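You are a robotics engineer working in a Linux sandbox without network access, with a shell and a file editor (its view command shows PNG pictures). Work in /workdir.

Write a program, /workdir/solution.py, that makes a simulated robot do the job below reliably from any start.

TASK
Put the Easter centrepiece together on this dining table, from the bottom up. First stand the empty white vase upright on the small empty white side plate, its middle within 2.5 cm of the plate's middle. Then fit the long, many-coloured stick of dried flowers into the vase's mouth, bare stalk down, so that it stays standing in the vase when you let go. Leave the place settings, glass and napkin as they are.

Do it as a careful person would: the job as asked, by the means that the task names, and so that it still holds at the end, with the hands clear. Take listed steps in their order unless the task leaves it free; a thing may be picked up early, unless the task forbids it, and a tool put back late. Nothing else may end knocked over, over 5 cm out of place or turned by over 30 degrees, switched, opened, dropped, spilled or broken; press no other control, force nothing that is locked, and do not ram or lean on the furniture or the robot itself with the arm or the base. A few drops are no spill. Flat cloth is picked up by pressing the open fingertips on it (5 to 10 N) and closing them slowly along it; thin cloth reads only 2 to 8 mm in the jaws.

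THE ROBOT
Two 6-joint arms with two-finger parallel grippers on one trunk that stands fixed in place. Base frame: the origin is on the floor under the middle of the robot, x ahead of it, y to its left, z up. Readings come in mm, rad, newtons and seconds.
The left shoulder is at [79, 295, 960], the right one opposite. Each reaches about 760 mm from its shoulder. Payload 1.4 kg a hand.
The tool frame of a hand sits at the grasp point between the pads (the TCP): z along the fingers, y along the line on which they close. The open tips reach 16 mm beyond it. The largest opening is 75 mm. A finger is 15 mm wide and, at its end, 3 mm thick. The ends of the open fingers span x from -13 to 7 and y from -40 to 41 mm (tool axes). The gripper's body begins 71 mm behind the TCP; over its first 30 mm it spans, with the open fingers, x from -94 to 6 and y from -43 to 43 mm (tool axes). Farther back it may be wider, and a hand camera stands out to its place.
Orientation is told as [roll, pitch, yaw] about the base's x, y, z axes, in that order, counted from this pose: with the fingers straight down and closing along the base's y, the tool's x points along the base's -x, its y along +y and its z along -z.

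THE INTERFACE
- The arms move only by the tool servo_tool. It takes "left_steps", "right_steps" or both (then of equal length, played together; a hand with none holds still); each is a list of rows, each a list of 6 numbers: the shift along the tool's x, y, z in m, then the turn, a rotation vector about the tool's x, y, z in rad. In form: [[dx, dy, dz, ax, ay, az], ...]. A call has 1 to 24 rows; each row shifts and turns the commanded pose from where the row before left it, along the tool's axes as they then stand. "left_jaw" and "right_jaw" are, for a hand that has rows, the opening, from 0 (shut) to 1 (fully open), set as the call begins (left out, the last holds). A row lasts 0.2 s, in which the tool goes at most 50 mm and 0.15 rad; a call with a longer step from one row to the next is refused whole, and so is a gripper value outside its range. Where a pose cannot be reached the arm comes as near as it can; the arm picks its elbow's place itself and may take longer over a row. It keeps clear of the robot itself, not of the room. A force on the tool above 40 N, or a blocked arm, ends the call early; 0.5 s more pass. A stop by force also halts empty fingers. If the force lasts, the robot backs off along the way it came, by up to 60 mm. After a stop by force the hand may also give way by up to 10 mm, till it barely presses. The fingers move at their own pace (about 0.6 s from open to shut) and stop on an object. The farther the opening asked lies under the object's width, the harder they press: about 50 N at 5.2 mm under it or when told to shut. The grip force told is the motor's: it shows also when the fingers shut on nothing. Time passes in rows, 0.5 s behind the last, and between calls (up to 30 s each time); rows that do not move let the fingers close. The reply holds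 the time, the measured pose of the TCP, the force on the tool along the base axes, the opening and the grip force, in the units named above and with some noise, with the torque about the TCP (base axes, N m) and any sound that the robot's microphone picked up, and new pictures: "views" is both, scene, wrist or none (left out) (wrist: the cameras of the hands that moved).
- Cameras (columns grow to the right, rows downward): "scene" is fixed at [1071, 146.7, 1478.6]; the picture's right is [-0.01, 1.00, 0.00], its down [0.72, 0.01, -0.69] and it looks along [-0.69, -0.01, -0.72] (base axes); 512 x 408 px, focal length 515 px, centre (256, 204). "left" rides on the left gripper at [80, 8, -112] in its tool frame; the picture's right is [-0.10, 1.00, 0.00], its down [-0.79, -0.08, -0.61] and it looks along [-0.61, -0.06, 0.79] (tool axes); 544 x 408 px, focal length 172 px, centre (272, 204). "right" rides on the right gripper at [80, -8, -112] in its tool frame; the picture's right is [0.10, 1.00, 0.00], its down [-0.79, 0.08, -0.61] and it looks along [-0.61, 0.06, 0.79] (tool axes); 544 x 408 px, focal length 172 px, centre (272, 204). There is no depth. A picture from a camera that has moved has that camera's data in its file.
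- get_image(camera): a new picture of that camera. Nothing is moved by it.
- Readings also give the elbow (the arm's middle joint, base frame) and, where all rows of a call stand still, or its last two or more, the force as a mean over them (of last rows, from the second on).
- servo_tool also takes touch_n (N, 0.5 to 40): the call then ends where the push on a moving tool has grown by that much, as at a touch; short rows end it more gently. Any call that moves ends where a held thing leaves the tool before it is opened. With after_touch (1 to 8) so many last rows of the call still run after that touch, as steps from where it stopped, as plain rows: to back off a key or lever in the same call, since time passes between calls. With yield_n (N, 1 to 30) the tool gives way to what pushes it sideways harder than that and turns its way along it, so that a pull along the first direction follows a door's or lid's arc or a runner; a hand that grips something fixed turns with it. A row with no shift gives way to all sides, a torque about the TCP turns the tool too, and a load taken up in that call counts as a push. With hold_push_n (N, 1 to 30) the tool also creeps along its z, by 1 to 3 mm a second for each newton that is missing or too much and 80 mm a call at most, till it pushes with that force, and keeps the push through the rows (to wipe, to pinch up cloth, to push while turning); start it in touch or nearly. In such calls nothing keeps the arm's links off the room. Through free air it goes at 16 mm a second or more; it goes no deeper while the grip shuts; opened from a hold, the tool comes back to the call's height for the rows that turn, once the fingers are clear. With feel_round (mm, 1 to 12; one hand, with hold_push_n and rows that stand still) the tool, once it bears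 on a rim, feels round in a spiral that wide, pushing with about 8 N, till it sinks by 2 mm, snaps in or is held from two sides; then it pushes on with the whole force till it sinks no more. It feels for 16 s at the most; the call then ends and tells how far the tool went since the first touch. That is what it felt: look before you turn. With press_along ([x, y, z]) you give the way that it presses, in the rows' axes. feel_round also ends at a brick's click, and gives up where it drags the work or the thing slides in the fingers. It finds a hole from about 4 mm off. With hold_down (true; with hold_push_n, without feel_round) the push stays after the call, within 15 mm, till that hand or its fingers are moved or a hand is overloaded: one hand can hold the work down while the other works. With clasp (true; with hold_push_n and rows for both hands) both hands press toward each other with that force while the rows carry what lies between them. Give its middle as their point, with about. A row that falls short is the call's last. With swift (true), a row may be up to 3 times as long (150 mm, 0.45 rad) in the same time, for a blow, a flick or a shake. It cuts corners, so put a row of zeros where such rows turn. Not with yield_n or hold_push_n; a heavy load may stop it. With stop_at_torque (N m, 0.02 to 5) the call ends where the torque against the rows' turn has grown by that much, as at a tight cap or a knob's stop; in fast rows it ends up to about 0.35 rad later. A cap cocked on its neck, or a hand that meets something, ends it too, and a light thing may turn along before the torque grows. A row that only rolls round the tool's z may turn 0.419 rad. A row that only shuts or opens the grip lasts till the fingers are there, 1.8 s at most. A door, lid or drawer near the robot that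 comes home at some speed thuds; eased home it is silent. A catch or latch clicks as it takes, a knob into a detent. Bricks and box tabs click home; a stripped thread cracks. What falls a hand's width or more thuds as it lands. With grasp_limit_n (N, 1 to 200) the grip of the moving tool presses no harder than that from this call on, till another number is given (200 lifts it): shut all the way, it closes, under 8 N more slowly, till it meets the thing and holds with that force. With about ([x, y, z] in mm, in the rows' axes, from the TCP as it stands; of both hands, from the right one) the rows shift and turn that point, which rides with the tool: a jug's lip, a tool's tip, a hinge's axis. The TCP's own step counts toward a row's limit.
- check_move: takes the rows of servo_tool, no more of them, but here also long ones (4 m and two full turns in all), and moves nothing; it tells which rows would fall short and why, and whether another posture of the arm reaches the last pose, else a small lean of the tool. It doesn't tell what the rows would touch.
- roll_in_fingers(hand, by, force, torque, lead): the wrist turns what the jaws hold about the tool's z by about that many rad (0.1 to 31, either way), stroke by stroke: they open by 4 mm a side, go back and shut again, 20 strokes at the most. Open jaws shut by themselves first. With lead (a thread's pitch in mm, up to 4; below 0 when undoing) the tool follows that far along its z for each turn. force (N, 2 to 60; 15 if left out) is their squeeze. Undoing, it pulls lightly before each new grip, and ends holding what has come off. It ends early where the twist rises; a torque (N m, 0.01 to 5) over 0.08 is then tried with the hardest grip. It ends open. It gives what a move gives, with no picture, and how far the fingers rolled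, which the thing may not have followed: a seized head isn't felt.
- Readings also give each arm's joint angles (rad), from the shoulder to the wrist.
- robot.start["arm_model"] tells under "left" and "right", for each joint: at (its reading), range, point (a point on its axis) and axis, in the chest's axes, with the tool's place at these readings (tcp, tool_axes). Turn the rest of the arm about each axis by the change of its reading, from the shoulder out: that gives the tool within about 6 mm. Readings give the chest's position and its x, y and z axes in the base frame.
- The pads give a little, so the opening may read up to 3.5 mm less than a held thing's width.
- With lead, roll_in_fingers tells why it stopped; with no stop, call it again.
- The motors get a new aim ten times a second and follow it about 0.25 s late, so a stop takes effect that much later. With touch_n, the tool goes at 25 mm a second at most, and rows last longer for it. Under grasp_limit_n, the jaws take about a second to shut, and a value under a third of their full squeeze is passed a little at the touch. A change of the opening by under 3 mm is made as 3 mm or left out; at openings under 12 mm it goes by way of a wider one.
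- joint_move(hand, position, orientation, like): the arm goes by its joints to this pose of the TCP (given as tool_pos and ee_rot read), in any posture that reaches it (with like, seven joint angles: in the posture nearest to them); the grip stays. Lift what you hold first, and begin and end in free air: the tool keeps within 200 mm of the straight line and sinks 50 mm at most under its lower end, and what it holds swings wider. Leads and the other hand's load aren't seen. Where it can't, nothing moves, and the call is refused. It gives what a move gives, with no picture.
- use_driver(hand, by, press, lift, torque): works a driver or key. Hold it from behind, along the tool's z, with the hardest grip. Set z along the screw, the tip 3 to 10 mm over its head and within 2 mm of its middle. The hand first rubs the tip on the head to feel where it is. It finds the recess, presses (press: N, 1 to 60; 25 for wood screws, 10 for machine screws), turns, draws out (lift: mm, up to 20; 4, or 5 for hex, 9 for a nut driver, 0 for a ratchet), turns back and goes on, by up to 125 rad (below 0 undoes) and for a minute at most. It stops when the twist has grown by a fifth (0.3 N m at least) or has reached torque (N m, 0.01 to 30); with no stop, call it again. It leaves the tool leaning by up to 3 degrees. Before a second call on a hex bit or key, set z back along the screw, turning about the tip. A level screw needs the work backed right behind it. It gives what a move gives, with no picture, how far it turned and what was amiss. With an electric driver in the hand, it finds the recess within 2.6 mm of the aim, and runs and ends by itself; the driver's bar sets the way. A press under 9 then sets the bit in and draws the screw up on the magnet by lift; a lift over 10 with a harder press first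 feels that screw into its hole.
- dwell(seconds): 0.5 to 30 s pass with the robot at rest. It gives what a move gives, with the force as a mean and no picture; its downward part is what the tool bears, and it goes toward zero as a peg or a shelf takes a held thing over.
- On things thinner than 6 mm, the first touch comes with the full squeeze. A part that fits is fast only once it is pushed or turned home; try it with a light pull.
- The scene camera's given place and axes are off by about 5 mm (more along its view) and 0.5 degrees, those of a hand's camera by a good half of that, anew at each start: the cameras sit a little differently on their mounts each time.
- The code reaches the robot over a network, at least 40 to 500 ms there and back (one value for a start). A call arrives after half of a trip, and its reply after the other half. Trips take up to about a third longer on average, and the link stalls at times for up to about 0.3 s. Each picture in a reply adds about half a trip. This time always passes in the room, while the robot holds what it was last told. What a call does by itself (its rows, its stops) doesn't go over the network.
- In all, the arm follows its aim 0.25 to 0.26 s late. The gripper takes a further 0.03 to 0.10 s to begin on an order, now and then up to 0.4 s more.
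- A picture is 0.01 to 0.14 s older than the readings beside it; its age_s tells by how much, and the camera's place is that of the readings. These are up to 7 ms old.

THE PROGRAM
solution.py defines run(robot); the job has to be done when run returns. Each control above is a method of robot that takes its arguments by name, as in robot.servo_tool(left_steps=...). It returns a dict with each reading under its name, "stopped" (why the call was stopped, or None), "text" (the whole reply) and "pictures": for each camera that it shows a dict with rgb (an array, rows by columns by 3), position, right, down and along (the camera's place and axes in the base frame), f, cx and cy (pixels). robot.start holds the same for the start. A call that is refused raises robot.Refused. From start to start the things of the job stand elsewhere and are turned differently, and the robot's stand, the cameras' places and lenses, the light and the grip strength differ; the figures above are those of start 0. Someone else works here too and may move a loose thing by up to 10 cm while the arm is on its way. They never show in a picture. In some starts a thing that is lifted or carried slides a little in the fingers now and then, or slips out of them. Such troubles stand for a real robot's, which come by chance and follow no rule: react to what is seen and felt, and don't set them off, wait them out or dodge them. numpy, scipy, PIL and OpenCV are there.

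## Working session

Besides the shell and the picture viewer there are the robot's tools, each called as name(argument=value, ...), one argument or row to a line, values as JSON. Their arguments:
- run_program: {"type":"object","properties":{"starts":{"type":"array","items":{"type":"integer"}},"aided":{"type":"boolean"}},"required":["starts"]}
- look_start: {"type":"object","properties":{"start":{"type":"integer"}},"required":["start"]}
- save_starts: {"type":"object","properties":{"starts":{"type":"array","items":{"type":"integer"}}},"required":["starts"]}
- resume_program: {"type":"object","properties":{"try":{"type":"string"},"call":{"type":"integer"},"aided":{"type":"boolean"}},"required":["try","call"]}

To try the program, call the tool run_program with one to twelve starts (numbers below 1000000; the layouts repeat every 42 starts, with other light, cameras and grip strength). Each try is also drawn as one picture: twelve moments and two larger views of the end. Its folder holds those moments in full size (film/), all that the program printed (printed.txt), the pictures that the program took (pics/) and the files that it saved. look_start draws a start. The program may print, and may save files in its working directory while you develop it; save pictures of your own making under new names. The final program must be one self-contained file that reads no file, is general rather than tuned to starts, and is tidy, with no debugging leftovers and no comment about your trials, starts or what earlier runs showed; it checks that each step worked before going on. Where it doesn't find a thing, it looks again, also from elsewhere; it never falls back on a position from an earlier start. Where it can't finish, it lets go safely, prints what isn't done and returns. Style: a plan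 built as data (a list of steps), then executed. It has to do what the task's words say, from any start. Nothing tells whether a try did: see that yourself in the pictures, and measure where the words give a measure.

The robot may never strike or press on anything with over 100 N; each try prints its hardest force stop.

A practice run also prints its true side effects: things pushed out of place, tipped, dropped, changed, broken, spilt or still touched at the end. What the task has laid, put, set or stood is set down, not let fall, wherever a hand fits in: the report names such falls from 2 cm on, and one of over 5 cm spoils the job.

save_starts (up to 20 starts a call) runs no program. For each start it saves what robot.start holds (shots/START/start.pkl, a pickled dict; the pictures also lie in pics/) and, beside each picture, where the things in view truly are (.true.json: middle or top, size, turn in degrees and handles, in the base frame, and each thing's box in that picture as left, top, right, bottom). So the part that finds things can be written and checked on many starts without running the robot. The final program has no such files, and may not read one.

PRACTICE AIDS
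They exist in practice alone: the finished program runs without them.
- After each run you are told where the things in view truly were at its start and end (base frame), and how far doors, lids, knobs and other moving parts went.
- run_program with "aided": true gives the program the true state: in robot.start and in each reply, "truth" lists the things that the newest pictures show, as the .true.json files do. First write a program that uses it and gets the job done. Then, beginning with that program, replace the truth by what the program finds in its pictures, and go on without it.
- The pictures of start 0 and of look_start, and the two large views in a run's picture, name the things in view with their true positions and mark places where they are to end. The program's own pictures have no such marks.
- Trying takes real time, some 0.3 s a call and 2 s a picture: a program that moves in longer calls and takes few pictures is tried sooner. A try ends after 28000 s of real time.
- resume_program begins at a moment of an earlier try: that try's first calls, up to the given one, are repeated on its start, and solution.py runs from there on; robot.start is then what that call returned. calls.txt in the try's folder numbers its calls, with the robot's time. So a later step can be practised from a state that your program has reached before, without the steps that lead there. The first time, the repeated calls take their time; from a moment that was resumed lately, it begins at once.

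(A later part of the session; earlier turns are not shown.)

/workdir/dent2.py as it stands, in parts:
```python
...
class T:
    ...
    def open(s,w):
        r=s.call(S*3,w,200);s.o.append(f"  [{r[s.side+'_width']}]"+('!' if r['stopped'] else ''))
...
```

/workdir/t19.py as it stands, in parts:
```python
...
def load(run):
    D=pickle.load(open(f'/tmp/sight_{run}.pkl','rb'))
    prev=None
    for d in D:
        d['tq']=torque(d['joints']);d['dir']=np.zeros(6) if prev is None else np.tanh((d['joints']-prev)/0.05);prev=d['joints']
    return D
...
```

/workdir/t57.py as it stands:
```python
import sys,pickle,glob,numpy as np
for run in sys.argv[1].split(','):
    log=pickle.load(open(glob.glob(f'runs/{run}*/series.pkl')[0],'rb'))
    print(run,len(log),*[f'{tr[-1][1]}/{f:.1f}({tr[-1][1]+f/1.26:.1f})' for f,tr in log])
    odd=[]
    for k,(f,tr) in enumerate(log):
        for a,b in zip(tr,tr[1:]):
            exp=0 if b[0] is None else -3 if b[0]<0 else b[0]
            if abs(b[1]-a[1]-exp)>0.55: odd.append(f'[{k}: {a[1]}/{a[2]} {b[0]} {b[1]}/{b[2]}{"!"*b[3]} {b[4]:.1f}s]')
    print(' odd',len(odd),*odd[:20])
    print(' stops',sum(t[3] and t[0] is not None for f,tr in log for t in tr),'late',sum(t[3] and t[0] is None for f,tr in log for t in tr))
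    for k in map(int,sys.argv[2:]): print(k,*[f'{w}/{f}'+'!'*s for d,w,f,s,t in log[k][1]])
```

run_program(
  starts=[121,123,124,126,127,128,208,209,211,216],
  aided=true,
)

```text
start 121: the program ran to its end; ended at 603 s after 483 calls; force stops 0; side effects: none; picture: runs/103_start121/film.png
truly, at the start (base frame, mm): vase middle [675.0, 267.0, 820.0], turned -32.0 degrees; side plate middle [453.0, -28.0, 768.0], turned 135.0 degrees; dried flower palm middle [394.0, 47.0, 775.0], turned -135.0 degrees; tall glass middle [317.0, 111.0, 828.0], turned 135.0 degrees; boiled egg half middle [360.0, 344.0, 777.0], turned 39.0 degrees; soup plate middle [346.0, 357.0, 784.0], turned 126.0 degrees; glass charger plate middle [346.0, 361.0, 770.0], turned -154.0 degrees; folded daffodil napkin middle [338.0, 80.0, 837.0], turned -133.0 degrees; soup spoon middle [171.0, 258.0, 766.0], turned -42.0 degrees; sausage slice middle [351.0, 388.0, 773.0], turned 135.0 degrees; fork middle [455.0, 534.0, 766.0], turned -48.0 degrees
truly, at the end (base frame, mm): vase middle [455.0, -30.0, 824.0], turned -28.0 degrees; side plate middle [453.0, -28.0, 768.0], turned 135.0 degrees; dried flower palm middle [532.0, 194.0, 776.0], turned -134.0 degrees; folded daffodil napkin middle [338.0, 80.0, 837.0], turned -133.0 degrees; tall glass middle [317.0, 111.0, 828.0], turned 135.0 degrees; boiled egg half middle [360.0, 344.0, 777.0], turned 39.0 degrees; soup plate middle [346.0, 357.0, 784.0], turned 126.0 degrees; glass charger plate middle [346.0, 361.0, 770.0], turned -154.0 degrees; sausage slice middle [351.0, 388.0, 773.0], turned 135.0 degrees; sausage slice middle [759.0, -22.0, 773.0], turned 135.0 degrees; soup spoon middle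 [171.0, 258.0, 766.0], turned -42.0 degrees; glass charger plate middle [757.0, -50.0, 770.0], turned 118.0 degrees; soup plate middle [758.0, -49.0, 784.0], turned -70.0 degrees; fork middle [647.0, -226.0, 766.0], turned 137.0 degrees; fork middle [455.0, 534.0, 766.0], turned -48.0 degrees; boiled egg half middle [771.0, -65.0, 777.0], turned 43.0 degrees
Setback: stopped in row 10 (left hand): the held thing left the tool; the commanded pose is now the measured one
Setback: stopped in row 10 (left hand): the held thing left the tool; the commanded pose is now the measured one
Giving up: done
Not done: stand the flower stick in the vase

start 123: the program ran to its end; ended at 721 s after 529 calls; force stops 1, the hardest at 40 N; side effects: none; picture: runs/103_start123/film.png
truly, at the start (base frame, mm): vase middle [680.0, 203.0, 820.0], turned -39.0 degrees; side plate middle [523.0, -28.0, 768.0], turned 135.0 degrees; dried flower palm middle [464.0, 47.0, 775.0], turned -135.0 degrees; folded daffodil napkin middle [409.0, 80.0, 837.0], turned -133.0 degrees; tall glass middle [387.0, 111.0, 828.0], turned 135.0 degrees; sausage slice middle [422.0, 388.0, 773.0], turned 135.0 degrees; soup plate middle [417.0, 357.0, 784.0], turned 126.0 degrees; glass charger plate middle [417.0, 361.0, 770.0], turned -154.0 degrees; boiled egg half middle [430.0, 344.0, 777.0], turned 39.0 degrees; soup spoon middle [242.0, 258.0, 766.0], turned -42.0 degrees; fork middle [525.0, 534.0, 766.0], turned -48.0 degrees; fork middle [718.0, -226.0, 766.0], turned 137.0 degrees
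truly, at the end (base frame, mm): vase middle [524.0, -32.0, 824.0], turned -62.0 degrees; side plate middle [523.0, -28.0, 768.0], turned 135.0 degrees; dried flower palm middle [600.0, 187.0, 776.0], turned -134.0 degrees; folded daffodil napkin middle [409.0, 80.0, 837.0], turned -133.0 degrees; tall glass middle [387.0, 111.0, 828.0], turned 135.0 degrees; boiled egg half middle [430.0, 344.0, 777.0], turned 39.0 degrees; soup plate middle [417.0, 357.0, 784.0], turned 126.0 degrees; glass charger plate middle [417.0, 361.0, 770.0], turned -154.0 degrees; sausage slice middle [422.0, 388.0, 773.0], turned 135.0 degrees; sausage slice middle [830.0, -22.0, 773.0], turned 135.0 degrees; soup spoon middle [242.0, 258.0, 766.0], turned -42.0 degrees; glass charger plate middle [827.0, -50.0, 770.0], turned 118.0 degrees; soup plate middle [829.0, -49.0, 784.0], turned -70.0 degrees; boiled egg half middle [842.0, -65.0, 777.0], turned 43.0 degrees; fork middle [718.0, -226.0, 766.0], turned 137.0 degrees; soup spoon middle [997.0, 53.0, 766.0], turned 136.0 degrees
Setback: the vase is no longer where it was
Setback: stopped in row 6 (left hand): the held thing left the tool; the commanded pose is now the measured one
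Setback: stopped in row 1 (left hand): the force on the tool passed its limit at 40 N (the readings are from after the stop); the commanded pose is now the measured one
Setback: stopped in row 10 (left hand): the held thing left the tool; the commanded pose is now the measured one
Giving up: done
Not done: stand the flower stick in the vase

start 124: the program ran to its end; ended at 580 s after 392 calls; force stops 0; side effects: none; picture: runs/103_start124/film.png
truly, at the start (base frame, mm): vase middle [716.0, 166.0, 820.0], turned 39.0 degrees; side plate middle [559.0, -64.0, 768.0], turned 135.0 degrees; dried flower palm middle [500.0, 12.0, 775.0], turned -135.0 degrees; tall glass middle [423.0, 76.0, 828.0], turned 135.0 degrees; folded daffodil napkin middle [444.0, 45.0, 837.0], turned -133.0 degrees; sausage slice middle [457.0, 353.0, 773.0], turned 135.0 degrees; soup plate middle [452.0, 322.0, 784.0], turned 126.0 degrees; glass charger plate middle [453.0, 325.0, 770.0], turned -154.0 degrees; boiled egg half middle [466.0, 309.0, 777.0], turned 39.0 degrees; soup spoon middle [277.0, 223.0, 766.0], turned -42.0 degrees; fork middle [561.0, 498.0, 766.0], turned -48.0 degrees
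truly, at the end (base frame, mm): vase middle [560.0, -67.0, 824.0], turned 29.0 degrees; side plate middle [559.0, -64.0, 768.0], turned 135.0 degrees; dried flower palm middle [664.0, 170.0, 775.0], turned -133.0 degrees; folded daffodil napkin middle [444.0, 45.0, 837.0], turned -133.0 degrees; tall glass middle [423.0, 76.0, 828.0], turned 135.0 degrees; soup plate middle [452.0, 322.0, 784.0], turned 126.0 degrees; glass charger plate middle [453.0, 325.0, 770.0], turned -154.0 degrees; sausage slice middle [865.0, -57.0, 773.0], turned 135.0 degrees; glass charger plate middle [863.0, -85.0, 770.0], turned 118.0 degrees; soup plate middle [864.0, -84.0, 784.0], turned -70.0 degrees; fork middle [561.0, 498.0, 766.0], turned -48.0 degrees; boiled egg half middle [877.0, -100.0, 777.0], turned 43.0 degrees; soup spoon middle [277.0, 223.0, 766.0], turned -42.0 degrees; fork middle [753.0, -262.0, 766.0], turned 137.0 degrees; soup spoon middle [1033.0, 18.0, 766.0], turned 136.0 degrees; folded daffodil napkin middle [888.0, 485.0, 837.0], turned -140.0 degrees
Giving up: done
Not done: stand the flower stick in the vase

start 126: the program ran to its end; ended at 556 s after 387 calls; force stops 0; side effects: none; picture: runs/103_start126/film.png
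truly, at the start (base frame, mm): vase middle [671.0, 272.0, 820.0], turned 140.0 degrees; side plate middle [453.0, -28.0, 768.0], turned 135.0 degrees; dried flower palm middle [394.0, 47.0, 775.0], turned -135.0 degrees; tall glass middle [317.0, 111.0, 828.0], turned 135.0 degrees; folded daffodil napkin middle [338.0, 80.0, 837.0], turned -133.0 degrees; boiled egg half middle [360.0, 344.0, 777.0], turned 39.0 degrees; soup plate middle [346.0, 357.0, 784.0], turned 126.0 degrees; soup spoon middle [171.0, 258.0, 766.0], turned -42.0 degrees; glass charger plate middle [346.0, 361.0, 770.0], turned -154.0 degrees; sausage slice middle [351.0, 388.0, 773.0], turned 135.0 degrees; fork middle [455.0, 534.0, 766.0], turned -48.0 degrees; fork middle [647.0, -226.0, 766.0], turned 137.0 degrees
truly, at the end (base frame, mm): vase middle [454.0, -32.0, 824.0], turned 106.0 degrees; side plate middle [452.0, -30.0, 768.0], turned 137.0 degrees; dried flower palm middle [535.0, 189.0, 775.0], turned -136.0 degrees; folded daffodil napkin middle [338.0, 80.0, 837.0], turned -133.0 degrees; tall glass middle [317.0, 111.0, 828.0], turned 135.0 degrees; boiled egg half middle [360.0, 344.0, 777.0], turned 39.0 degrees; soup plate middle [346.0, 357.0, 784.0], turned 126.0 degrees; glass charger plate middle [346.0, 361.0, 770.0], turned -154.0 degrees; sausage slice middle [351.0, 388.0, 773.0], turned 135.0 degrees; fork middle [647.0, -226.0, 766.0], turned 137.0 degrees; sausage slice middle [759.0, -22.0, 773.0], turned 135.0 degrees; soup spoon middle [171.0, 258.0, 766.0], turned -42.0 degrees; glass charger plate middle [757.0, -50.0, 770.0], turned 118.0 degrees; soup plate middle [758.0, -49.0, 784.0], turned -70.0 degrees; boiled egg half middle [771.0, -65.0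, 777.0], turned 43.0 degrees; fork middle [455.0, 534.0, 766.0], turned -48.0 degrees
Setback: the vase is no longer where it was
Giving up: done
Not done: stand the flower stick in the vase

start 127: the program ran to its end; ended at 472 s after 405 calls; force stops 0; side effects: none; picture: runs/103_start127/film.png
truly, at the start (base frame, mm): vase middle [643.0, 187.0, 820.0], turned 124.0 degrees; side plate middle [488.0, -64.0, 768.0], turned 135.0 degrees; dried flower palm middle [429.0, 12.0, 775.0], turned -135.0 degrees; folded daffodil napkin middle [374.0, 45.0, 837.0], turned -133.0 degrees; tall glass middle [352.0, 76.0, 828.0], turned 135.0 degrees; sausage slice middle [386.0, 353.0, 773.0], turned 135.0 degrees; soup plate middle [382.0, 322.0, 784.0], turned 126.0 degrees; glass charger plate middle [382.0, 325.0, 770.0], turned -154.0 degrees; boiled egg half middle [395.0, 309.0, 777.0], turned 39.0 degrees; fork middle [490.0, 498.0, 766.0], turned -48.0 degrees; soup spoon middle [206.0, 223.0, 766.0], turned -42.0 degrees
truly, at the end (base frame, mm): vase middle [488.0, -67.0, 824.0], turned 105.0 degrees; side plate middle [488.0, -64.0, 768.0], turned 135.0 degrees; dried flower palm middle [569.0, 151.0, 776.0], turned -133.0 degrees; folded daffodil napkin middle [374.0, 45.0, 837.0], turned -133.0 degrees; tall glass middle [352.0, 76.0, 828.0], turned 135.0 degrees; boiled egg half middle [395.0, 309.0, 777.0], turned 39.0 degrees; soup plate middle [382.0, 322.0, 784.0], turned 126.0 degrees; glass charger plate middle [382.0, 325.0, 770.0], turned -154.0 degrees; sausage slice middle [386.0, 353.0, 773.0], turned 135.0 degrees; sausage slice middle [794.0, -57.0, 773.0], turned 135.0 degrees; fork middle [682.0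, -262.0, 766.0], turned 137.0 degrees; glass charger plate middle [792.0, -85.0, 770.0], turned 118.0 degrees; soup plate middle [793.0, -84.0, 784.0], turned -70.0 degrees; soup spoon middle [206.0, 223.0, 766.0], turned -42.0 degrees; boiled egg half middle [806.0, -100.0, 777.0], turned 43.0 degrees; fork middle [490.0, 498.0, 766.0], turned -48.0 degrees
Giving up: done
Not done: stand the flower stick in the vase

start 128: the program ran to its end; ended at 557 s after 405 calls; force stops 0; side effects: none; picture: runs/103_start128/film.png
truly, at the start (base frame, mm): vase middle [691.0, 288.0, 820.0], turned 146.0 degrees; side plate middle [488.0, 7.0, 768.0], turned 135.0 degrees; dried flower palm middle [429.0, 82.0, 775.0], turned -135.0 degrees; boiled egg half middle [395.0, 380.0, 777.0], turned 39.0 degrees; soup plate middle [382.0, 393.0, 784.0], turned 126.0 degrees; glass charger plate middle [382.0, 396.0, 770.0], turned -154.0 degrees; sausage slice middle [386.0, 424.0, 773.0], turned 135.0 degrees; folded daffodil napkin middle [374.0, 115.0, 837.0], turned -133.0 degrees; tall glass middle [352.0, 146.0, 828.0], turned 135.0 degrees; soup spoon middle [206.0, 294.0, 766.0], turned -42.0 degrees; fork middle [490.0, 569.0, 766.0], turned -48.0 degrees
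truly, at the end (base frame, mm): vase middle [488.0, 2.0, 824.0], turned 123.0 degrees; side plate middle [488.0, 7.0, 768.0], turned 135.0 degrees; dried flower palm middle [606.0, 247.0, 776.0], turned -133.0 degrees; folded daffodil napkin middle [374.0, 115.0, 837.0], turned -133.0 degrees; tall glass middle [352.0, 146.0, 828.0], turned 135.0 degrees; boiled egg half middle [395.0, 380.0, 777.0], turned 39.0 degrees; soup plate middle [382.0, 393.0, 784.0], turned 126.0 degrees; glass charger plate middle [382.0, 396.0, 770.0], turned -154.0 degrees; sausage slice middle [386.0, 424.0, 773.0], turned 135.0 degrees; sausage slice middle [794.0, 14.0, 773.0], turned 135.0 degrees; glass charger plate middle [792.0, -14.0, 770.0], turned 118.0 degrees; soup plate middle [793.0, -14.0, 784.0], turned -70.0 degrees; fork middle [682.0, -191.0, 766.0], turned 137.0 degrees; boiled egg half middle [806.0, -29.0, 777.0], turned 43.0 degrees; fork middle [490.0, 569.0, 766.0], turned -48.0 degrees; soup spoon middle [206.0, 294.0, 766.0], turned -42.0 degrees
Giving up: done
Not done: stand the flower stick in the vase

start 208: the program ran to its end; ended at 496 s after 434 calls; force stops 0; side effects: none; picture: runs/103_start208/film.png
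truly, at the start (base frame, mm): vase middle [716.0, 166.0, 820.0], turned 39.0 degrees; side plate middle [559.0, -64.0, 768.0], turned 135.0 degrees; dried flower palm middle [500.0, 12.0, 775.0], turned -135.0 degrees; soup spoon middle [277.0, 223.0, 766.0], turned -42.0 degrees; tall glass middle [423.0, 76.0, 828.0], turned 135.0 degrees; folded daffodil napkin middle [444.0, 45.0, 837.0], turned -133.0 degrees; soup plate middle [452.0, 322.0, 784.0], turned 126.0 degrees; boiled egg half middle [466.0, 309.0, 777.0], turned 39.0 degrees; glass charger plate middle [453.0, 325.0, 770.0], turned -154.0 degrees; sausage slice middle [457.0, 353.0, 773.0], turned 135.0 degrees
truly, at the end (base frame, mm): vase middle [559.0, -67.0, 824.0], turned 25.0 degrees; side plate middle [559.0, -64.0, 768.0], turned 135.0 degrees; dried flower palm middle [665.0, 172.0, 775.0], turned -133.0 degrees; folded daffodil napkin middle [444.0, 45.0, 837.0], turned -133.0 degrees; tall glass middle [423.0, 76.0, 828.0], turned 135.0 degrees; boiled egg half middle [466.0, 309.0, 777.0], turned 39.0 degrees; soup plate middle [452.0, 322.0, 784.0], turned 126.0 degrees; glass charger plate middle [453.0, 325.0, 770.0], turned -154.0 degrees; sausage slice middle [865.0, -57.0, 773.0], turned 135.0 degrees; glass charger plate middle [863.0, -85.0, 770.0], turned 118.0 degrees; soup plate middle [864.0, -84.0, 784.0], turned -70.0 degrees; fork middle [753.0, -262.0, 766.0], turned 137.0 degrees; fork middle [561.0, 498.0, 766.0], turned -48.0 degrees; boiled egg half middle [877.0, -100.0, 777.0], turned 43.0 degrees; soup spoon middle [277.0, 223.0, 766.0], turned -42.0 degrees; soup spoon middle [1033.0, 18.0, 766.0], turned 136.0 degrees
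Giving up: done
Not done: stand the flower stick in the vase

start 209: the program ran to its end; ended at 502 s after 413 calls; force stops 0; side effects: none; picture: runs/103_start209/film.png
truly, at the start (base frame, mm): vase middle [716.0, 181.0, 820.0], turned -70.0 degrees; side plate middle [559.0, -64.0, 768.0], turned 135.0 degrees; dried flower palm middle [500.0, 12.0, 775.0], turned -135.0 degrees; soup spoon middle [277.0, 223.0, 766.0], turned -42.0 degrees; tall glass middle [423.0, 76.0, 828.0], turned 135.0 degrees; folded daffodil napkin middle [444.0, 45.0, 837.0], turned -133.0 degrees; soup plate middle [452.0, 322.0, 784.0], turned 126.0 degrees; boiled egg half middle [466.0, 309.0, 777.0], turned 39.0 degrees; glass charger plate middle [453.0, 325.0, 770.0], turned -154.0 degrees; sausage slice middle [457.0, 353.0, 773.0], turned 135.0 degrees
truly, at the end (base frame, mm): vase middle [562.0, -66.0, 825.0], turned -70.0 degrees; side plate middle [560.0, -65.0, 768.0], turned 136.0 degrees; dried flower palm middle [668.0, 168.0, 775.0], turned -134.0 degrees; folded daffodil napkin middle [444.0, 45.0, 837.0], turned -133.0 degrees; tall glass middle [423.0, 76.0, 828.0], turned 135.0 degrees; boiled egg half middle [466.0, 309.0, 777.0], turned 39.0 degrees; soup plate middle [452.0, 322.0, 784.0], turned 126.0 degrees; glass charger plate middle [453.0, 325.0, 770.0], turned -154.0 degrees; sausage slice middle [457.0, 353.0, 773.0], turned 135.0 degrees; sausage slice middle [865.0, -57.0, 773.0], turned 135.0 degrees; glass charger plate middle [863.0, -85.0, 770.0], turned 118.0 degrees; soup plate middle [864.0, -84.0, 784.0], turned -70.0 degrees; fork middle [561.0, 498.0, 766.0], turned -48.0 degrees; fork middle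 [753.0, -262.0, 766.0], turned 137.0 degrees; boiled egg half middle [877.0, -100.0, 777.0], turned 43.0 degrees; soup spoon middle [277.0, 223.0, 766.0], turned -42.0 degrees
Giving up: done
Not done: stand the flower stick in the vase

start 211: the program ran to its end; ended at 557 s after 428 calls; force stops 0; side effects: easter palm broken; picture: runs/103_start211/film.png
truly, at the start (base frame, mm): vase middle [643.0, 187.0, 820.0], turned 124.0 degrees; side plate middle [488.0, -64.0, 768.0], turned 135.0 degrees; dried flower palm middle [429.0, 12.0, 775.0], turned -135.0 degrees; tall glass middle [352.0, 76.0, 828.0], turned 135.0 degrees; boiled egg half middle [395.0, 309.0, 777.0], turned 39.0 degrees; soup plate middle [382.0, 322.0, 784.0], turned 126.0 degrees; folded daffodil napkin middle [374.0, 45.0, 837.0], turned -133.0 degrees; soup spoon middle [206.0, 223.0, 766.0], turned -42.0 degrees; glass charger plate middle [382.0, 325.0, 770.0], turned -154.0 degrees; sausage slice middle [386.0, 353.0, 773.0], turned 135.0 degrees; fork middle [490.0, 498.0, 766.0], turned -48.0 degrees
truly, at the end (base frame, mm): vase middle [491.0, -67.0, 824.0], turned 104.0 degrees; side plate middle [488.0, -64.0, 768.0], turned 135.0 degrees; dried flower palm middle [587.0, 169.0, 775.0], turned -133.0 degrees; folded daffodil napkin middle [374.0, 45.0, 837.0], turned -133.0 degrees; tall glass middle [352.0, 76.0, 828.0], turned 135.0 degrees; boiled egg half middle [395.0, 309.0, 777.0], turned 39.0 degrees; soup plate middle [382.0, 322.0, 784.0], turned 126.0 degrees; glass charger plate middle [382.0, 325.0, 770.0], turned -154.0 degrees; sausage slice middle [386.0, 353.0, 773.0], turned 135.0 degrees; sausage slice middle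 [794.0, -57.0, 773.0], turned 135.0 degrees; glass charger plate middle [792.0, -85.0, 770.0], turned 118.0 degrees; soup plate middle [793.0, -84.0, 784.0], turned -70.0 degrees; fork middle [682.0, -262.0, 766.0], turned 137.0 degrees; soup spoon middle [206.0, 223.0, 766.0], turned -42.0 degrees; fork middle [490.0, 498.0, 766.0], turned -48.0 degrees; soup spoon middle [962.0, 18.0, 766.0], turned 136.0 degrees
Giving up: done
Not done: stand the flower stick in the vase

start 216: the program ran to its end; ended at 573 s after 391 calls; force stops 0; side effects: none; picture: runs/103_start216/film.png
truly, at the start (base frame, mm): vase middle [726.0, 18.0, 820.0], turned -8.0 degrees; side plate middle [350.0, -40.0, 768.0], turned 90.0 degrees; dried flower palm middle [362.0, 55.0, 775.0], turned -180.0 degrees; vase top [726.0, 18.0, 766.0], turned -8.0 degrees; tall glass middle [352.0, 155.0, 828.0], turned 90.0 degrees; folded daffodil napkin middle [346.0, 117.0, 837.0], turned -178.0 degrees; fork middle [348.0, -317.0, 766.0], turned 92.0 degrees; soup spoon middle [353.0, 362.0, 766.0], turned -87.0 degrees; boiled egg half middle [548.0, 289.0, 777.0], turned -6.0 degrees; soup plate middle [547.0, 308.0, 784.0], turned 81.0 degrees; soup plate middle [552.0, -270.0, 784.0], turned -115.0 degrees; glass charger plate middle [550.0, -270.0, 770.0], turned 73.0 degrees; boiled egg half middle [549.0, -291.0, 777.0], turned -2.0 degrees; glass charger plate middle [550.0, 310.0, 770.0], turned 161.0 degrees; sausage slice middle [572.0, -252.0, 773.0], turned 90.0 degrees; sausage slice middle [573.0, 327.0, 773.0], turned 90.0 degrees
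truly, at the end (base frame, mm): vase middle [350.0, -44.0, 824.0], turned -20.0 degrees; side plate middle [350.0, -40.0, 768.0], turned 90.0 degrees; dried flower palm middle [587.0, 44.0, 776.0], turned -179.0 degrees; fork middle [348.0, -317.0, 766.0], turned 92.0 degrees; folded daffodil napkin middle [346.0, 117.0, 837.0], turned -178.0 degrees; tall glass middle [352.0, 155.0, 828.0], turned 90.0 degrees; boiled egg half middle [548.0, 289.0, 777.0], turned -6.0 degrees; soup plate middle [547.0, 308.0, 784.0], turned 81.0 degrees; glass charger plate middle [550.0, 310.0, 770.0], turned 161.0 degrees; boiled egg half middle [549.0, -291.0, 777.0], turned -2.0 degrees; soup plate middle [552.0, -270.0, 784.0], turned -115.0 degrees; glass charger plate middle [550.0, -270.0, 770.0], turned 73.0 degrees; sausage slice middle [573.0, 327.0, 773.0], turned 90.0 degrees; sausage slice middle [572.0, -252.0, 773.0], turned 90.0 degrees; soup spoon middle [353.0, 362.0, 766.0], turned -87.0 degrees; fork middle [749.0, 356.0, 766.0], turned -93.0 degrees
Giving up: done
Not done: stand the flower stick in the vase
```

```bash
cd /workdir; python3 t57.py $(cd runs; ls -d 103_* | tr '\n' ',' | sed 's/,$//') | cut -c1-700
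```

```text
103_start121 24 28.7/1.4(29.8) 29.2/1.4(30.3) 28.7/1.8(30.1) 29.2/1.5(30.4) 30.9/1.4(32.0) 28.6/1.6(29.8) 28.6/1.7(29.9) 29.1/1.4(30.2) 28.2/1.8(29.7) 28.2/1.9(29.7) 28.9/1.3(30.0) 28.7/1.4(29.8) 28.6/1.5(29.8) 28.6/1.8(30.1) 29.2/1.4(30.3) 29.4/1.3(30.5) 29.1/1.5(30.3) 28.6/1.9(30.1) 28.2/1.8(29.7) 28.7/1.7(30.0) 28.6/1.8(30.1) 28.4/1.5(29.6) 29.1/1.5(30.3) 28.7/1.8(30.1)
 odd 7 [4: 32.5/0.0 -1.95 27.9/2.6 0.8s] [4: 27.9/2.6 None 30.9/0.7 0.8s] [6: 47.6/0.2 -11.600000000000001 35.5/0.2 0.9s] [12: 47.8/0.1 -11.799999999999997 35.7/0.1 0.9s] [18: 48.5/0.1 -12.5 36.6/0.2 1.0s] [23: 33.2/0.2 -1.95 33.2/0.1 0.8s] [23: 33.2/0.1 -2.1 33.2/0.0 0.8s]
 stops 0 late 0
103_start123 24 28.6/1.9(30.1) 29.1/1.4(30.2) 28.9/1.5(30.1) 28.7/1.9(30.2) 29.1/1.6(30.3) 28.9/1.6(30.2) 28.9/1.7(30.2) 29.2/1.5(30.4) 29.1/1.7(30.5) 29.6/1.4(30.7) 29.5/1.4(30.6) 30.9/1.4(32.0) 28.7/1.5(29.9) 28.6/2.0(30.2) 29.1/1.3(30.2) 28.9/1.7(30.3) 25.9/2.1(27.5) 26.4/1.7(27.8) 26.4/1.7(27.8) 26.4/1.3(27.5) 26.3/1.6(27.6) 26.7/1.3(27.8) 26.3/1.9(27.8) 26.7/1.4(27.8)
 odd 5 [6: 47.8/0.0 -11.799999999999997 35.8/0.0 1.0s] [12: 47.8/0.1 -11.799999999999997 35.9/0.0 1.1s] [17: 30.2/0.1 -1.95 30.2/0.1 0.8s] [17: 30.2/0.1 -2.1 30.2/0.0 0.9s] [18: 48.4/0.1 -12.399999999999999 36.4/0.1 0.8s]
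 stops 3 late 0
103_start124 24 27.5/1.7(28.8) 27.9/1.4(29.0) 27.7/1.3(28.8) 28.1/1.4(29.2) 27.7/1.5(28.9) 27.5/1.8(28.9) 27.9/1.4(29.0) 27.5/1.6(28.8) 27.3/1.7(28.7) 27.5/1.6(28.7) 28.1/1.4(29.2) 27.5/1.5(28.7) 27.3/2.0(28.9) 27.7/1.6(29.0) 27.9/1.4(29.0) 27.5/1.8(29.0) 27.3/1.6(28.6) 27.3/1.7(28.6) 27.7/1.6(29.0) 27.3/1.8(28.7) 27.7/1.4(28.8) 27.3/1.9(28.8) 27.3/1.9(28.8) 27.5/1.9(29.0)
 odd 5 [3: 31.1/0.1 -1.95 31.1/0.0 1.1s] [3: 31.1/0.0 -2.1 31.1/0.0 1.1s] [6: 48.3/0.0 -12.5 36.5/0.0 1.4s] [12: 47.7/0.1 -11.700000000000003 35.7/0.0 1.3s] [18: 48.3/0.0 -12.299999999999997 36.1/0.1 1.3s]
 stops 4 late 0
103_start126 24 30.0/1.3(31.1) 29.6/1.4(30.7) 29.6/1.8(31.0) 31.2/1.3(32.3) 30.4/1.3(31.5) 30.8/1.3(31.9) 30.8/1.4(31.9) 29.6/1.8(31.0) 30.0/1.7(31.3) 31.6/2.0(33.2) 29.8/1.5(31.0) 29.6/1.9(31.1) 29.4/2.0(31.0) 30.0/1.4(31.1) 30.8/1.4(31.9) 30.8/1.7(32.1) 31.2/1.5(32.4) 29.4/2.0(31.0) 29.6/1.6(30.9) 29.6/1.4(30.7) 29.6/1.6(30.9) 30.2/1.5(31.4) 30.0/1.3(31.1) 30.4/1.3(31.5)
 odd 8 [1: 33.2/0.0 -1.95 33.2/0.0 1.0s] [1: 33.2/0.0 -2.1 33.2/0.0 1.0s] [6: 47.8/0.1 -11.799999999999997 35.8/0.0 1.2s] [12: 47.6/0.1 -11.600000000000001 35.6/0.1 1.2s] [18: 48.4/0.0 -12.399999999999999 36.4/0.0 1.2s] [18: 32.0/0.1 -1.95 29.6/1.9 1.5s] [20: 33.2/0.0 -1.95 33.2/0.0 0.9s] [20: 33.2/0.0 -2.1 33.2/0.1 1.0s]
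 stops 3 late 0
103_start127 24 29.2/1.6(30.4) 28.8/1.7(30.1) 28.8/1.8(30.3) 29.6/1.6(30.9) 29.2/1.7(30.6) 29.6/1.3(30.7) 29.2/2.0(30.8) 29.2/1.5(30.4) 28.8/1.8(30.2) 29.6/1.8(31.0) 29.6/1.3(30.7) 29.2/1.8(30.6) 29.2/1.8(30.6) 29.2/1.8(30.6) 28.8/1.6(30.0) 28.8/1.9(30.3) 29.6/1.6(30.8) 29.2/1.8(30.6) 29.2/2.1(30.8) 31.6/1.5(32.8) 32.0/1.5(33.2) 31.2/1.4(32.3) 29.6/1.5(30.8) 30.4/1.8(31.8)
 odd 27 [0: 31.6/0.5 -1.95 29.2/1.7 1.0s] [6: 47.6/0.1 -11.600000000000001 35.6/0.0 0.8s] [7: 31.6/0.0 -1.95 29.2/1.3 0.9s] [8: 32.0/0.0 -1.95 29.6/1.1 0.8s] [9: 32.8/0.1 -1.95 30.4/1.1 0.8s] [9: 32.0/0.1 -1.95 29.6/2.2 1.3s] [10: 32.8/0.0 -1.95 32.8/0.0 0.7s] [10: 32.8/0.0 -2.1 32.8/0.2 0.8s] [10: 32.8/0.2 -2.3 32.8/0.0 0.8s] [12: 48.0/0.0 -12.0 36.4/0.5 1.0s] [12: 32.8/0.0 -1.95 32.8/0.2 0.8s] [12: 32.8/0.2 -2.1 32.8/0.1 0.8s] [12: 32.8/0.1 -2.3 32.8/0.1 0.8s] [13: 34.4/0.1 -1.95 34.4/0.1 0.8s] [13: 34.4/0.1 -2.1 34.4/0.1 0.8s] [16: 32.8/0.1 -1.95 30.4/1.0 1.4s] [18: 48.0/0.0 -12.0 36.0/0.1 1.0s] [18: 34.4/0.1 -1.95 34.4/0.0 0.8s] [18: 34.4/0.0 -2.1 34.4/0.1 0.8s] [19: 34.4/0.1 -1.95 34.4/
 stops 0 late 0
103_start128 24 28.8/1.6(30.1) 28.5/1.9(30.0) 29.1/1.6(30.4) 28.8/1.6(30.1) 29.1/1.7(30.4) 28.5/1.4(29.6) 28.8/1.8(30.2) 29.1/1.6(30.4) 28.8/1.7(30.1) 28.5/1.7(29.9) 29.1/1.5(30.3) 28.8/1.4(29.9) 29.1/1.7(30.4) 28.8/1.8(30.3) 28.5/2.0(30.1) 28.8/1.4(29.9) 28.8/1.9(30.3) 28.5/2.0(30.1) 28.8/1.5(30.0) 28.8/1.6(30.1) 29.1/1.6(30.4) 29.4/1.3(30.5) 28.8/1.6(30.0) 28.5/1.8(29.9)
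 odd 11 [0: 33.2/0.0 -1.95 33.2/0.1 0.9s] [0: 33.2/0.1 -2.1 33.2/0.0 1.0s] [1: 32.9/0.0 -1.95 32.9/0.0 1.0s] [1: 32.9/0.0 -2.1 32.9/0.0 1.0s] [5: 33.2/0.0 -1.95 33.2/0.1 1.0s] [5: 33.2/0.1 -2.1 33.2/0.0 0.9s] [6: 47.4/0.1 -11.399999999999999 35.6/0.1 1.2s] [12: 47.7/0.0 -11.700000000000003 35.6/0.0 1.2s] [17: 33.8/0.0 -1.95 33.8/0.1 1.0s] [17: 33.8/0.1 -2.1 33.8/0.1 0.9s] [18: 48.4/0.0 -12.399999999999999 36.6/0.1 1.1s]
 stops 0 late 0
103_start208 24 27.5/1.6(28.8) 27.4/1.6(28.6) 27.7/1.3(28.8) 27.4/2.0(29.0) 27.2/1.6(28.5) 27.5/1.5(28.7) 27.2/1.4(28.3) 26.8/1.7(28.2) 27.4/1.9(28.9) 26.8/1.6(28.1) 27.4/1.6(28.7) 27.2/1.4(28.3) 27.5/1.7(28.8) 28.1/1.4(29.2) 27.5/1.4(28.6) 27.4/1.7(28.8) 27.9/1.3(29.0) 27.4/1.7(28.8) 27.2/1.8(28.6) 27.2/1.6(28.4) 27.5/1.4(28.6) 27.9/1.4(29.0) 27.5/1.6(28.8) 27.2/2.0(28.8)
 odd 12 [6: 47.5/0.0 -11.5 35.5/0.1 1.0s] [6: 30.8/0.0 -1.95 30.8/0.1 0.8s] [6: 30.8/0.1 -2.1 30.8/0.1 0.8s] [12: 48.1/0.2 -12.100000000000001 36.2/0.1 1.0s] [16: 30.8/0.0 -1.95 30.8/0.0 0.8s] [16: 30.8/0.0 -2.1 30.8/0.1 0.8s] [18: 48.4/0.2 -12.399999999999999 36.4/0.0 1.0s] [21: 31.7/0.0 -1.95 31.7/0.1 0.8s] [21: 31.7/0.1 -2.1 31.7/0.0 0.7s] [23: 32.6/0.1 -1.95 32.6/0.1 0.7s] [23: 32.6/0.1 -2.1 32.6/0.1 0.8s] [23: 32.6/0.1 -2.3 32.6/0.0 0.8s]
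 stops 2 late 0
103_start209 24 26.9/1.7(28.2) 26.9/1.5(28.1) 27.4/1.5(28.6) 27.1/1.9(28.6) 26.9/1.4(28.0) 26.6/1.5(27.8) 27.4/1.7(28.7) 26.9/1.7(28.2) 27.4/1.6(28.7) 27.1/1.5(28.3) 26.9/2.0(28.5) 26.6/1.7(28.0) 27.1/1.6(28.4) 26.9/1.8(28.3) 27.6/1.4(28.7) 26.9/1.5(28.1) 26.6/1.9(28.1) 26.6/1.9(28.1) 26.6/1.9(28.1) 27.1/1.5(28.3) 27.6/1.7(28.9) 27.1/1.7(28.5) 27.6/1.5(28.8) 27.1/1.3(28.2)
 odd 3 [6: 47.8/0.1 -11.799999999999997 35.8/0.2 1.1s] [12: 47.5/0.1 -11.5 35.5/0.0 1.0s] [18: 47.8/0.0 -11.799999999999997 35.8/0.2 1.0s]
 stops 14 late 0
103_start211 24 29.1/1.6(30.4) 28.8/1.7(30.1) 29.4/1.5(30.6) 29.8/1.7(31.1) 29.3/1.5(30.5) 29.1/1.6(30.4) 29.0/1.6(30.3) 29.4/1.5(30.6) 28.6/1.9(30.1) 28.6/1.8(30.0) 29.1/1.4(30.2) 29.1/1.3(30.2) 29.1/1.7(30.4) 29.1/1.5(30.3) 29.0/1.5(30.2) 25.4/1.6(26.7) 25.9/1.5(27.1) 25.6/1.6(26.9) 26.1/1.5(27.3) 26.9/1.5(28.1) 27.0/1.5(28.2) 27.5/1.4(28.6) 26.7/1.5(27.9) 27.0/1.4(28.1)
 odd 13 [3: 31.4/0.9 -1.95 27.2/2.9 1.1s] [3: 27.2/2.9 None 29.8/1.0 1.4s] [6: 48.2/0.0 -12.200000000000003 36.2/0.1 1.1s] [6: 36.2/0.1 -1.95 36.2/0.0 0.9s] [6: 36.2/0.0 -2.1 36.2/0.1 1.0s] [12: 48.2/0.0 -12.200000000000003 36.2/0.0 1.2s] [12: 36.2/0.0 -1.95 36.2/0.1 0.9s] [12: 36.2/0.1 -2.1 36.2/0.0 0.9s] [15: 31.7/1.0 -1.95 27.4/3.3 1.1s] [15: 27.4/3.3 None 29.4/0.1 1.4s] [18: 47.7/0.0 -11.700000000000003 35.5/0.1 1.1s] [18: 29.0/0.1 -1.95 29.0/0.1 0.9s] [18: 29.0/0.1 -2.1 29.0/0.1 0.9s]
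 stops 4 late 0
103_start216 24 29.0/1.3(30.1) 29.7/1.4(30.8) 29.7/1.3(30.8) 29.0/1.4(30.1) 29.4/1.3(30.5) 29.7/1.4(30.8) 29.0/1.9(30.5) 29.4/1.5(30.6) 29.0/1.6(30.2) 29.4/1.6(30.6) 29.0/1.7(30.3) 28.7/2.0(30.3) 30.0/1.4(31.1) 29.4/1.6(30.7) 29.0/1.8(30.4) 29.4/1.5(30.6) 29.0/2.1(30.6) 28.7/1.9(30.2) 29.4/1.6(30.6) 29.0/1.7(30.3) 28.7/1.7(30.0) 29.4/1.7(30.8) 29.7/1.6(31.0) 30.0/1.7(31.4)
 odd 12 [3: 32.0/0.0 -1.95 32.0/0.1 1.0s] [3: 32.0/0.1 -2.1 32.0/0.2 1.1s] [6: 47.5/0.1 -11.5 35.6/0.0 1.2s] [10: 33.7/0.0 -1.95 33.7/0.0 1.0s] [10: 33.7/0.0 -2.1 33.7/0.1 1.1s] [10: 33.7/0.1 -2.3 33.7/0.1 1.0s] [12: 47.9/0.1 -11.899999999999999 35.6/0.1 1.2s] [18: 47.9/0.0 -11.899999999999999 35.6/0.2 1.2s] [22: 31.7/0.4 -1.95 27.4/3.4 1.2s] [22: 27.4/3.4 None 29.7/0.9 1.6s] [23: 32.0/0.0 -1.95 27.4/3.2 1.1s] [23: 27.4/3.2 None 30.0/1.4 1.5s]
 stops 0 late 0
```

```bash
cd /workdir && grep -E "HELD|SETBACK|lift_stick|raise_stick|close_on|hold" runs/098_start128/dev.txt | cut -c1-200; python3 - <<'E'
import pickle,numpy as np
for n,k,r in pickle.load(open('/workdir/runs/098_start128/log.pkl','rb')):
    if 56<=n<=68 or 93<=n<=103 or 122<=n<=128:
        t=[x for x in r.get('truth') or [] if 'palm' in x['name']]
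        print(n,len(k['left_steps']),r['clock'],np.round(r['left_tool_pos']),np.round(r['left_ee_rot'],2),r['left_width'],r['left_finger_force'],t and 'views' in k and (t[0]['centre'],t[0]['tilt']))
E
```

```text
       hold [80, 45, 58] [-0.74, 0.0, -0.67] tilt 48
#12 t=40 close_on 0.0s left tcp [688, 239, 860] miss [2, 2, 2] q [-0.08, 1.05, 0.91, 0.35, -0.14, -0.15] w 9.0 g 57.9 F [-5.3, 0.9, 1.0]
       HELD [0.57 0.54 0.54] [ 0.06 -0.14 -0.01] [-3. -0.  7.  0. -4. -1.] depth 19 w 6.8 tilt 7 [685, 276, 840] err [-1, -6, 0] 7 [774.0, 907.0]
       HELD [0.56 0.49 0.5 ] [-0.   -0.   -0.01] [-0.  0. -0. -3. -3.  4.] depth 20 w 6.8 tilt 1 [483, -2, 862] err [1, -5, 0] 0 [801.0, 922.0]
       hold [-193, 0, 80] [0.94, 0.0, -0.34] tilt 23
#57 t=158 close_on 0.0s left tcp [581, 222, 782] miss [-1, 0, -2] q [-0.14, 1.02, 1.11, 0.67, 0.18, 0.93] w 29.1 g 1.7 F [-4.7, -0.7, 1.8]
       HELD [0.7  0.2  0.56] [-0.   -0.02 -0.  ] [-3. -1.  2. -1.  4.  0.] s 212 w 29.1 tilt 91 [584, 228, 876] err [-2, -2, -4] 0 [864.0, 896.0]
#63 t=165 lift_stick 8.5s left tcp [559, 206, 886] miss [-2, -1, -3] q [-0.18, 0.85, 1.01, 0.96, 0.19, 0.98] w 29.1 g 1.2 F [3.0, -0.2, -1.1]
   SETBACK the stick has slipped out of the fingers
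   SETBACK the stick is no longer where it was
       hold [-193, 0, 80] [0.94, 0.0, -0.34] tilt 22
#94 t=260 close_on 0.0s left tcp [577, 197, 782] miss [1, 1, -3] q [-0.2, 1.09, 0.97, 0.74, 0.2, 0.99] w 32.2 g 1.2 F [5.0, -0.6, 2.4]
       HELD [0.22 0.15 0.37] [ 0.   -0.04 -0.  ] [-1. -1.  2.  9. -1. -0.] s 210 w 32.2 tilt 92 [606, 211, 880] err [-7, -11, -1] 119 [854.0, 908.0]
#100 t=267 lift_stick 7.4s left tcp [582, 191, 888] miss [0, -2, -1] q [-0.21, 1.03, 0.67, 1.11, 0.21, 1.0] w 32.2 g 1.0 F [-3.5, 0.4, -1.2]
   SETBACK the stick has slipped out of the fingers
       hold [-193, 0, 82] [0.94, 0.0, -0.34] tilt 28
#123 t=334 close_on 0.0s left tcp [622, 171, 783] miss [0, 0, -3] q [-0.19, 1.16, 0.87, 0.63, 0.11, 1.01] w 30.4 g 1.7 F [-0.1, 0.3, 0.4]
   SETBACK the stick has slipped out of the fingers
       hold [-193, 0, 82] [0.94, 0.0, -0.34] tilt 28
#150 t=393 close_on 0.0s left tcp [621, 168, 787] miss [4, -1, 0] q [-0.19, 1.13, 0.91, 0.61, 0.1, 1.02] w 25.7 g 2.4 F [-1.5, 0.6, 2.2]
       HELD [0.25 0.21 0.52] [ 0.   -0.12  0.  ] [ 1. -1.  5. -1.  3.  4.] s 210 w 25.7 tilt 96 [621, 191, 878] err [-7, -11, 0] 45 [837.0, 920.0]
#156 t=401 lift_stick 6.7s left tcp [595, 171, 890] miss [0, 1, -4] q [-0.2, 0.95, 0.85, 0.88, 0.12, 1.03] w 25.7 g 2.4 F [7.7, -1.5, 0.5]
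       HELD [0.74 0.18 0.55] [ 0.   -0.02 -0.  ] [-1. -0.  8. -1.  0.  0.] s 213 w 25.7 tilt 13 [510, 28, 1090] err [-1, 0, -3] 78 [914.0, 1272.0]
#160 t=418 raise_stick_over_vase 2.1s left tcp [494, 21, 1128] miss [-1, -1, -5] q [-0.87, 0.81, 0.67, 1.21, 1.1, -1.96] w 25.7 g 2.0 F [-2.2, 6.3, -2.6]
       HELD [0.68 0.28 0.55] [-0. -0. -0.] [-1.  0. -1. -2. -5.  3.] s 213 w 25.7 tilt 19 [506, 22, 1004] err [0, -2, -2] 73 [831.0, 1182.0]
56 6 156.9 [577. 226. 776.] [-0.11 -0.28  0.8 ] 29.1 1.5 False
57 1 157.9 [577. 226. 776.] [-0.11 -0.28  0.8 ] 29.1 1.7 False
58 1 158.9 [577. 226. 776.] [-0.11 -0.28  0.8 ] 29.1 1.6 False
59 4 160.4 [557. 208. 802.] [-0.1  -0.28  0.8 ] 29.1 1.4 False
60 2 161.8 [557. 207. 828.] [-0.1  -0.27  0.79] 29.1 1.9 False
61 2 163.0 [557. 207. 852.] [-0.1  -0.28  0.8 ] 29.1 1.3 False
62 2 164.2 [557. 207. 881.] [-0.1  -0.28  0.8 ] 29.1 1.4 False
63 1 165.1 [557. 206. 880.] [-0.1  -0.28  0.8 ] 29.1 1.2 ([586.0, 230.0, 880.0], 0)
64 24 173.4 [ 573.  172. 1008.] [ 0.65 -0.45 -0.56] 29.1 0.1 False
65 24 179.0 [ 521.  105. 1106.] [ 0.7   0.63 -1.66] 29.1 0.0 False
66 12 182.2 [ 507.   32. 1121.] [ 0.06  1.05 -2.57] 29.1 0.1 False
67 1 183.3 [ 507.   32. 1121.] [ 0.06  1.05 -2.58] 29.1 0.0 ([611.0, 225.0, 774.0], 118)
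68 1 186.2 [ 507.   32. 1121.] [ 0.06  1.05 -2.58] 29.1 0.1 False
93 6 258.7 [583. 201. 776.] [-0.09 -0.28  0.79] 32.2 0.9 False
94 1 259.7 [583. 201. 776.] [-0.09 -0.28  0.79] 32.2 1.2 False
95 1 260.7 [583. 201. 776.] [-0.09 -0.28  0.79] 32.2 0.8 False
96 3 262.0 [579. 198. 804.] [-0.08 -0.28  0.79] 32.2 1.5 False
97 2 263.2 [576. 198. 825.] [-0.08 -0.27  0.78] 32.2 0.7 False
98 2 264.4 [577. 197. 851.] [-0.08 -0.27  0.78] 32.2 1.0 False
99 2 265.6 [578. 196. 883.] [-0.09 -0.28  0.79] 32.2 1.0 False
100 1 266.6 [578. 196. 882.] [-0.09 -0.28  0.79] 32.2 1.0 ([613.0, 222.0, 881.0], 119)
101 24 274.4 [563. 175. 972.] [ 0.51 -0.35 -0.57] 31.9 0.1 False
102 24 280.0 [ 511.   80. 1097.] [ 0.65  0.59 -1.75] 31.9 0.1 False
103 12 283.3 [ 513.   32. 1116.] [ 0.    1.07 -2.62] 31.9 0.0 False
122 6 332.8 [623. 184. 776.] [-0.27 -0.28  0.85] 30.4 1.8 False
123 1 333.8 [623. 184. 776.] [-0.27 -0.28  0.85] 30.4 1.7 False
124 1 334.8 [623. 184. 776.] [-0.27 -0.28  0.85] 30.4 1.7 False
125 4 336.4 [608. 170. 803.] [-0.26 -0.28  0.84] 30.1 0.1 False
126 3 337.8 [609. 169. 831.] [-0.26 -0.28  0.85] 30.1 0.1 False
127 2 338.9 [607. 169. 853.] [-0.25 -0.28  0.85] 30.1 0.0 False
128 3 340.3 [601. 184. 878.] [-0.25 -0.27  0.84] 30.1 0.1 False
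```

```bash
cd /workdir && cat dl.py; OP=13 python3 dl.py 103_start121 103_start123 103_start124 103_start216 | cut -c1-420; grep -B6 -A3 "passed its limit" runs/103_start123/dev.txt | cut -c1-260
```

```text
import pickle,sys,numpy as np
for run in sys.argv[1:]:
    print('==',run);on=None
    for n,k,r in pickle.load(open(f'runs/{run}/log.pkl','rb')):
        for s in('left','right'):
            if s+'_jaw' in k: on=s if abs(k[s+'_jaw']*75-float(__import__('os').environ.get('OP',19)))<0.01 else None if on==s else on
        if on and r[on+'_tool_pos'][2]<905 and len(k.get(on+'_steps',[]))>0 and 'views' not in k: print(' ',n,len(k[on+'_steps']),np.round(r[on+'_tool_pos']),r[on+'_width'],r[on+'_finger_force'],r[on+'_contact_force'],'STOP' if r['stopped'] else '')
== 103_start121
  78 20 [439.  90. 904.] 13.4 0.0 [-3.2, 0.9, -1.4] 
  80 4 [433.  82. 849.] 13.4 0.0 [-1.1, 0.1, 1.0] 
  82 2 [432.  81. 841.] 13.4 0.1 [0.4, 1.3, 1.1] 
  83 5 [431.  77. 809.] 13.4 0.0 [2.0, 0.0, 2.3] 
  84 2 [430.  78. 804.] 13.4 0.1 [-2.8, 1.7, 3.9] 
  85 24 [544. 196. 808.] 13.4 0.2 [-4.1, -0.2, 2.0] 
  86 4 [564. 216. 808.] 13.4 0.2 [-11.2, 2.0, 3.1] 
  87 3 [571. 218. 811.] 13.4 0.3 [1.3, -0.4, 1.6] 
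  88 4 [564. 215. 850.] 13.4 0.1 [-4.2, 2.1, -2.5] 
  95 5 [531. 176. 849.] 13.1 0.0 [4.5, -2.0, 1.2] 
  97 2 [531. 178. 842.] 13.1 0.1 [0.2, 0.2, 1.6] 
  98 5 [533. 180. 809.] 13.1 0.1 [-4.6, 0.6, 3.2] 
  99 2 [532. 180. 806.] 13.1 0.0 [3.6, -0.3, 3.0] 
  100 5 [544. 198. 805.] 13.1 0.0 [-7.2, 0.1, 3.5] 
  101 2 [546. 198. 807.] 13.1 0.1 [4.4, -1.4, 2.3] 
  102 4 [549. 197. 844.] 13.1 0.0 [-2.0, 1.1, -3.0] 
  103 4 [546. 196. 897.] 13.1 0.1 [0.2, 0.9, -1.9] 
== 103_start123
  107 20 [499. 100. 903.] 12.9 0.0 [-11.5, 2.3, -1.4] 
  109 5 [496.  90. 844.] 12.9 0.0 [-4.5, 2.1, 0.4] 
  111 2 [497.  88. 841.] 12.9 0.0 [0.7, 0.5, 2.6] 
  112 5 [497.  83. 808.] 12.9 0.1 [-0.2, 0.5, 2.7] 
  113 2 [497.  84. 804.] 12.9 0.1 [4.8, 0.1, 4.1] 
  114 24 [583. 175. 803.] 13.0 0.8 [1.4, -2.1, 2.5] 
  115 9 [624. 220. 806.] 12.9 0.1 [6.4, -2.0, 1.6] 
  116 4 [633. 222. 813.] 12.9 0.0 [-10.1, 2.7, -0.4] 
  117 3 [624. 220. 848.] 12.9 0.1 [0.2, 0.2, -2.3] 
  118 4 [611. 212. 900.] 12.9 0.1 [-2.5, 1.4, -2.0] 
== 103_start124
  31 20 [519.  66. 897.] 13.2 0.0 [7.7, -1.6, 1.3] 
  33 5 [520.  54. 843.] 13.2 0.1 [-12.4, 2.9, 1.1] 
  35 2 [520.  50. 836.] 13.2 0.2 [0.7, 0.4, 1.7] 
  36 5 [521.  45. 803.] 13.2 0.2 [-4.3, 2.5, 2.7] 
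  37 3 [521.  46. 800.] 13.4 0.1 [-5.1, 2.4, 4.4] 
  38 24 [623. 147. 799.] 13.4 0.0 [8.3, -2.5, 2.5] 
  39 10 [675. 198. 799.] 13.4 0.8 [-6.7, -1.0, 3.6] 
  40 4 [684. 204. 803.] 13.2 0.4 [4.3, -1.4, 0.9] 
  41 4 [669. 203. 838.] 13.2 0.0 [-1.4, 0.8, -1.8] 
  42 5 [657. 198. 894.] 13.2 0.0 [-4.1, 0.5, -2.6] 
== 103_start216
  35 20 [419.  68. 901.] 13.5 0.0 [-11.1, 3.6, -2.3] 
  37 5 [432.  64. 839.] 13.5 0.0 [-10.6, 3.0, 0.6] 
  39 2 [436.  61. 830.] 13.5 0.0 [-6.1, 2.8, -0.4] 
  40 6 [431.  55. 800.] 13.5 0.1 [2.0, -0.8, 3.4] 
  41 2 [430.  55. 796.] 13.5 0.5 [1.2, -0.7, 4.6] 
  42 24 [590.  56. 814.] 13.5 1.0 [5.0, -1.7, 5.1] 
  43 8 [648.  58. 822.] 13.5 0.3 [-12.1, 3.2, 3.9] 
  44 4 [659.  57. 827.] 13.5 0.1 [-6.3, 1.9, 1.7] 
  45 4 [647.  66. 860.] 13.5 0.0 [9.5, -3.0, -0.1] 
#38 t=98 look 2.0s plate 0.92 [522, -29, 768] err [-1, -1, 0] | stick 0.74 [463, 44, 776] err [-1, -3, 0] | vase 0.85 [676, 145, 820] err [-2, -2, 0] 
       [('sp', 0.89, 0.8), ('sv', 0.88, 0.5), ('ss', 0.52, 1.2), ('rp', 0.96, 1.0), ('rv', 0.77, 0.7), ('rs', 0.76, 1.2), ('lv', 0.64, 0.2)] L [-0.9, 0.5, -0.4, 1.3, -0.5, 0.0] [4, 10, 2]
#40 t=103 look 1.9s plate 0.91 [522, -29, 768] err [-1, -1, 0] | stick 0.74 [463, 45, 776] err [-1, -2, 0] | vase 0.76 [676, 145, 820] err [-2, -2, 0] 
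       [('sp', 0.81, 1.2), ('sv', 0.82, 0.9), ('ss', 0.53, 1.4), ('rp', 0.95, 0.8), ('rv', 0.63, 1.5), ('rs', 0.76, 1.1), ('lv', 0.64, 0.4)] L [-0.9, 0.5, -0.7, 1.6, -0.5, -0.0] [5, 9, 1]
#44 t=110 straddle 0.0s left tcp [675, 99, 858] miss [1, 0, 1] q [-0.34, 1.09, 0.81, 0.44, 0.06, 0.06] w 52.0 g 0.0 F [-2.8, 1.3, 0.5]
       hold [76, 45, 62] [-0.71, 0.0, -0.71] tilt 45
   SETBACK stopped in row 1 (left hand): the force on the tool passed its limit at 40 N (the readings are from after the stop); the commanded pose is now the measured one
#51 t=118 back_out 0.0s left tcp [647, 110, 949] miss [-1, 1, -6] q [-0.35, 0.91, 0.78, 0.68, 0.07, 0.06] w 51.5 g 0.1 F [-2.4, 1.8, -3.5]
#52 t=119 look 2.4s plate 0.93 [522, -29, 768] err [-1, -1, 0] | stick 0.74 [463, 45, 776] err [-1, -2, 0] | vase 0.85 [685, 146, 820] err [-2, -2, 0] 
       [('sp', 0.89, 1.0), ('sv', 0.88, 0.5), ('ss', 0.53, 1.4), ('rp', 0.96, 0.6), ('rv', 0.73, 0.8), ('rs', 0.76, 1.1), ('lv', 0.66, 0.7)] L [-0.9, 0.5, -0.7, 1.7, -0.5, -0.0] [5, 10, 0]
```

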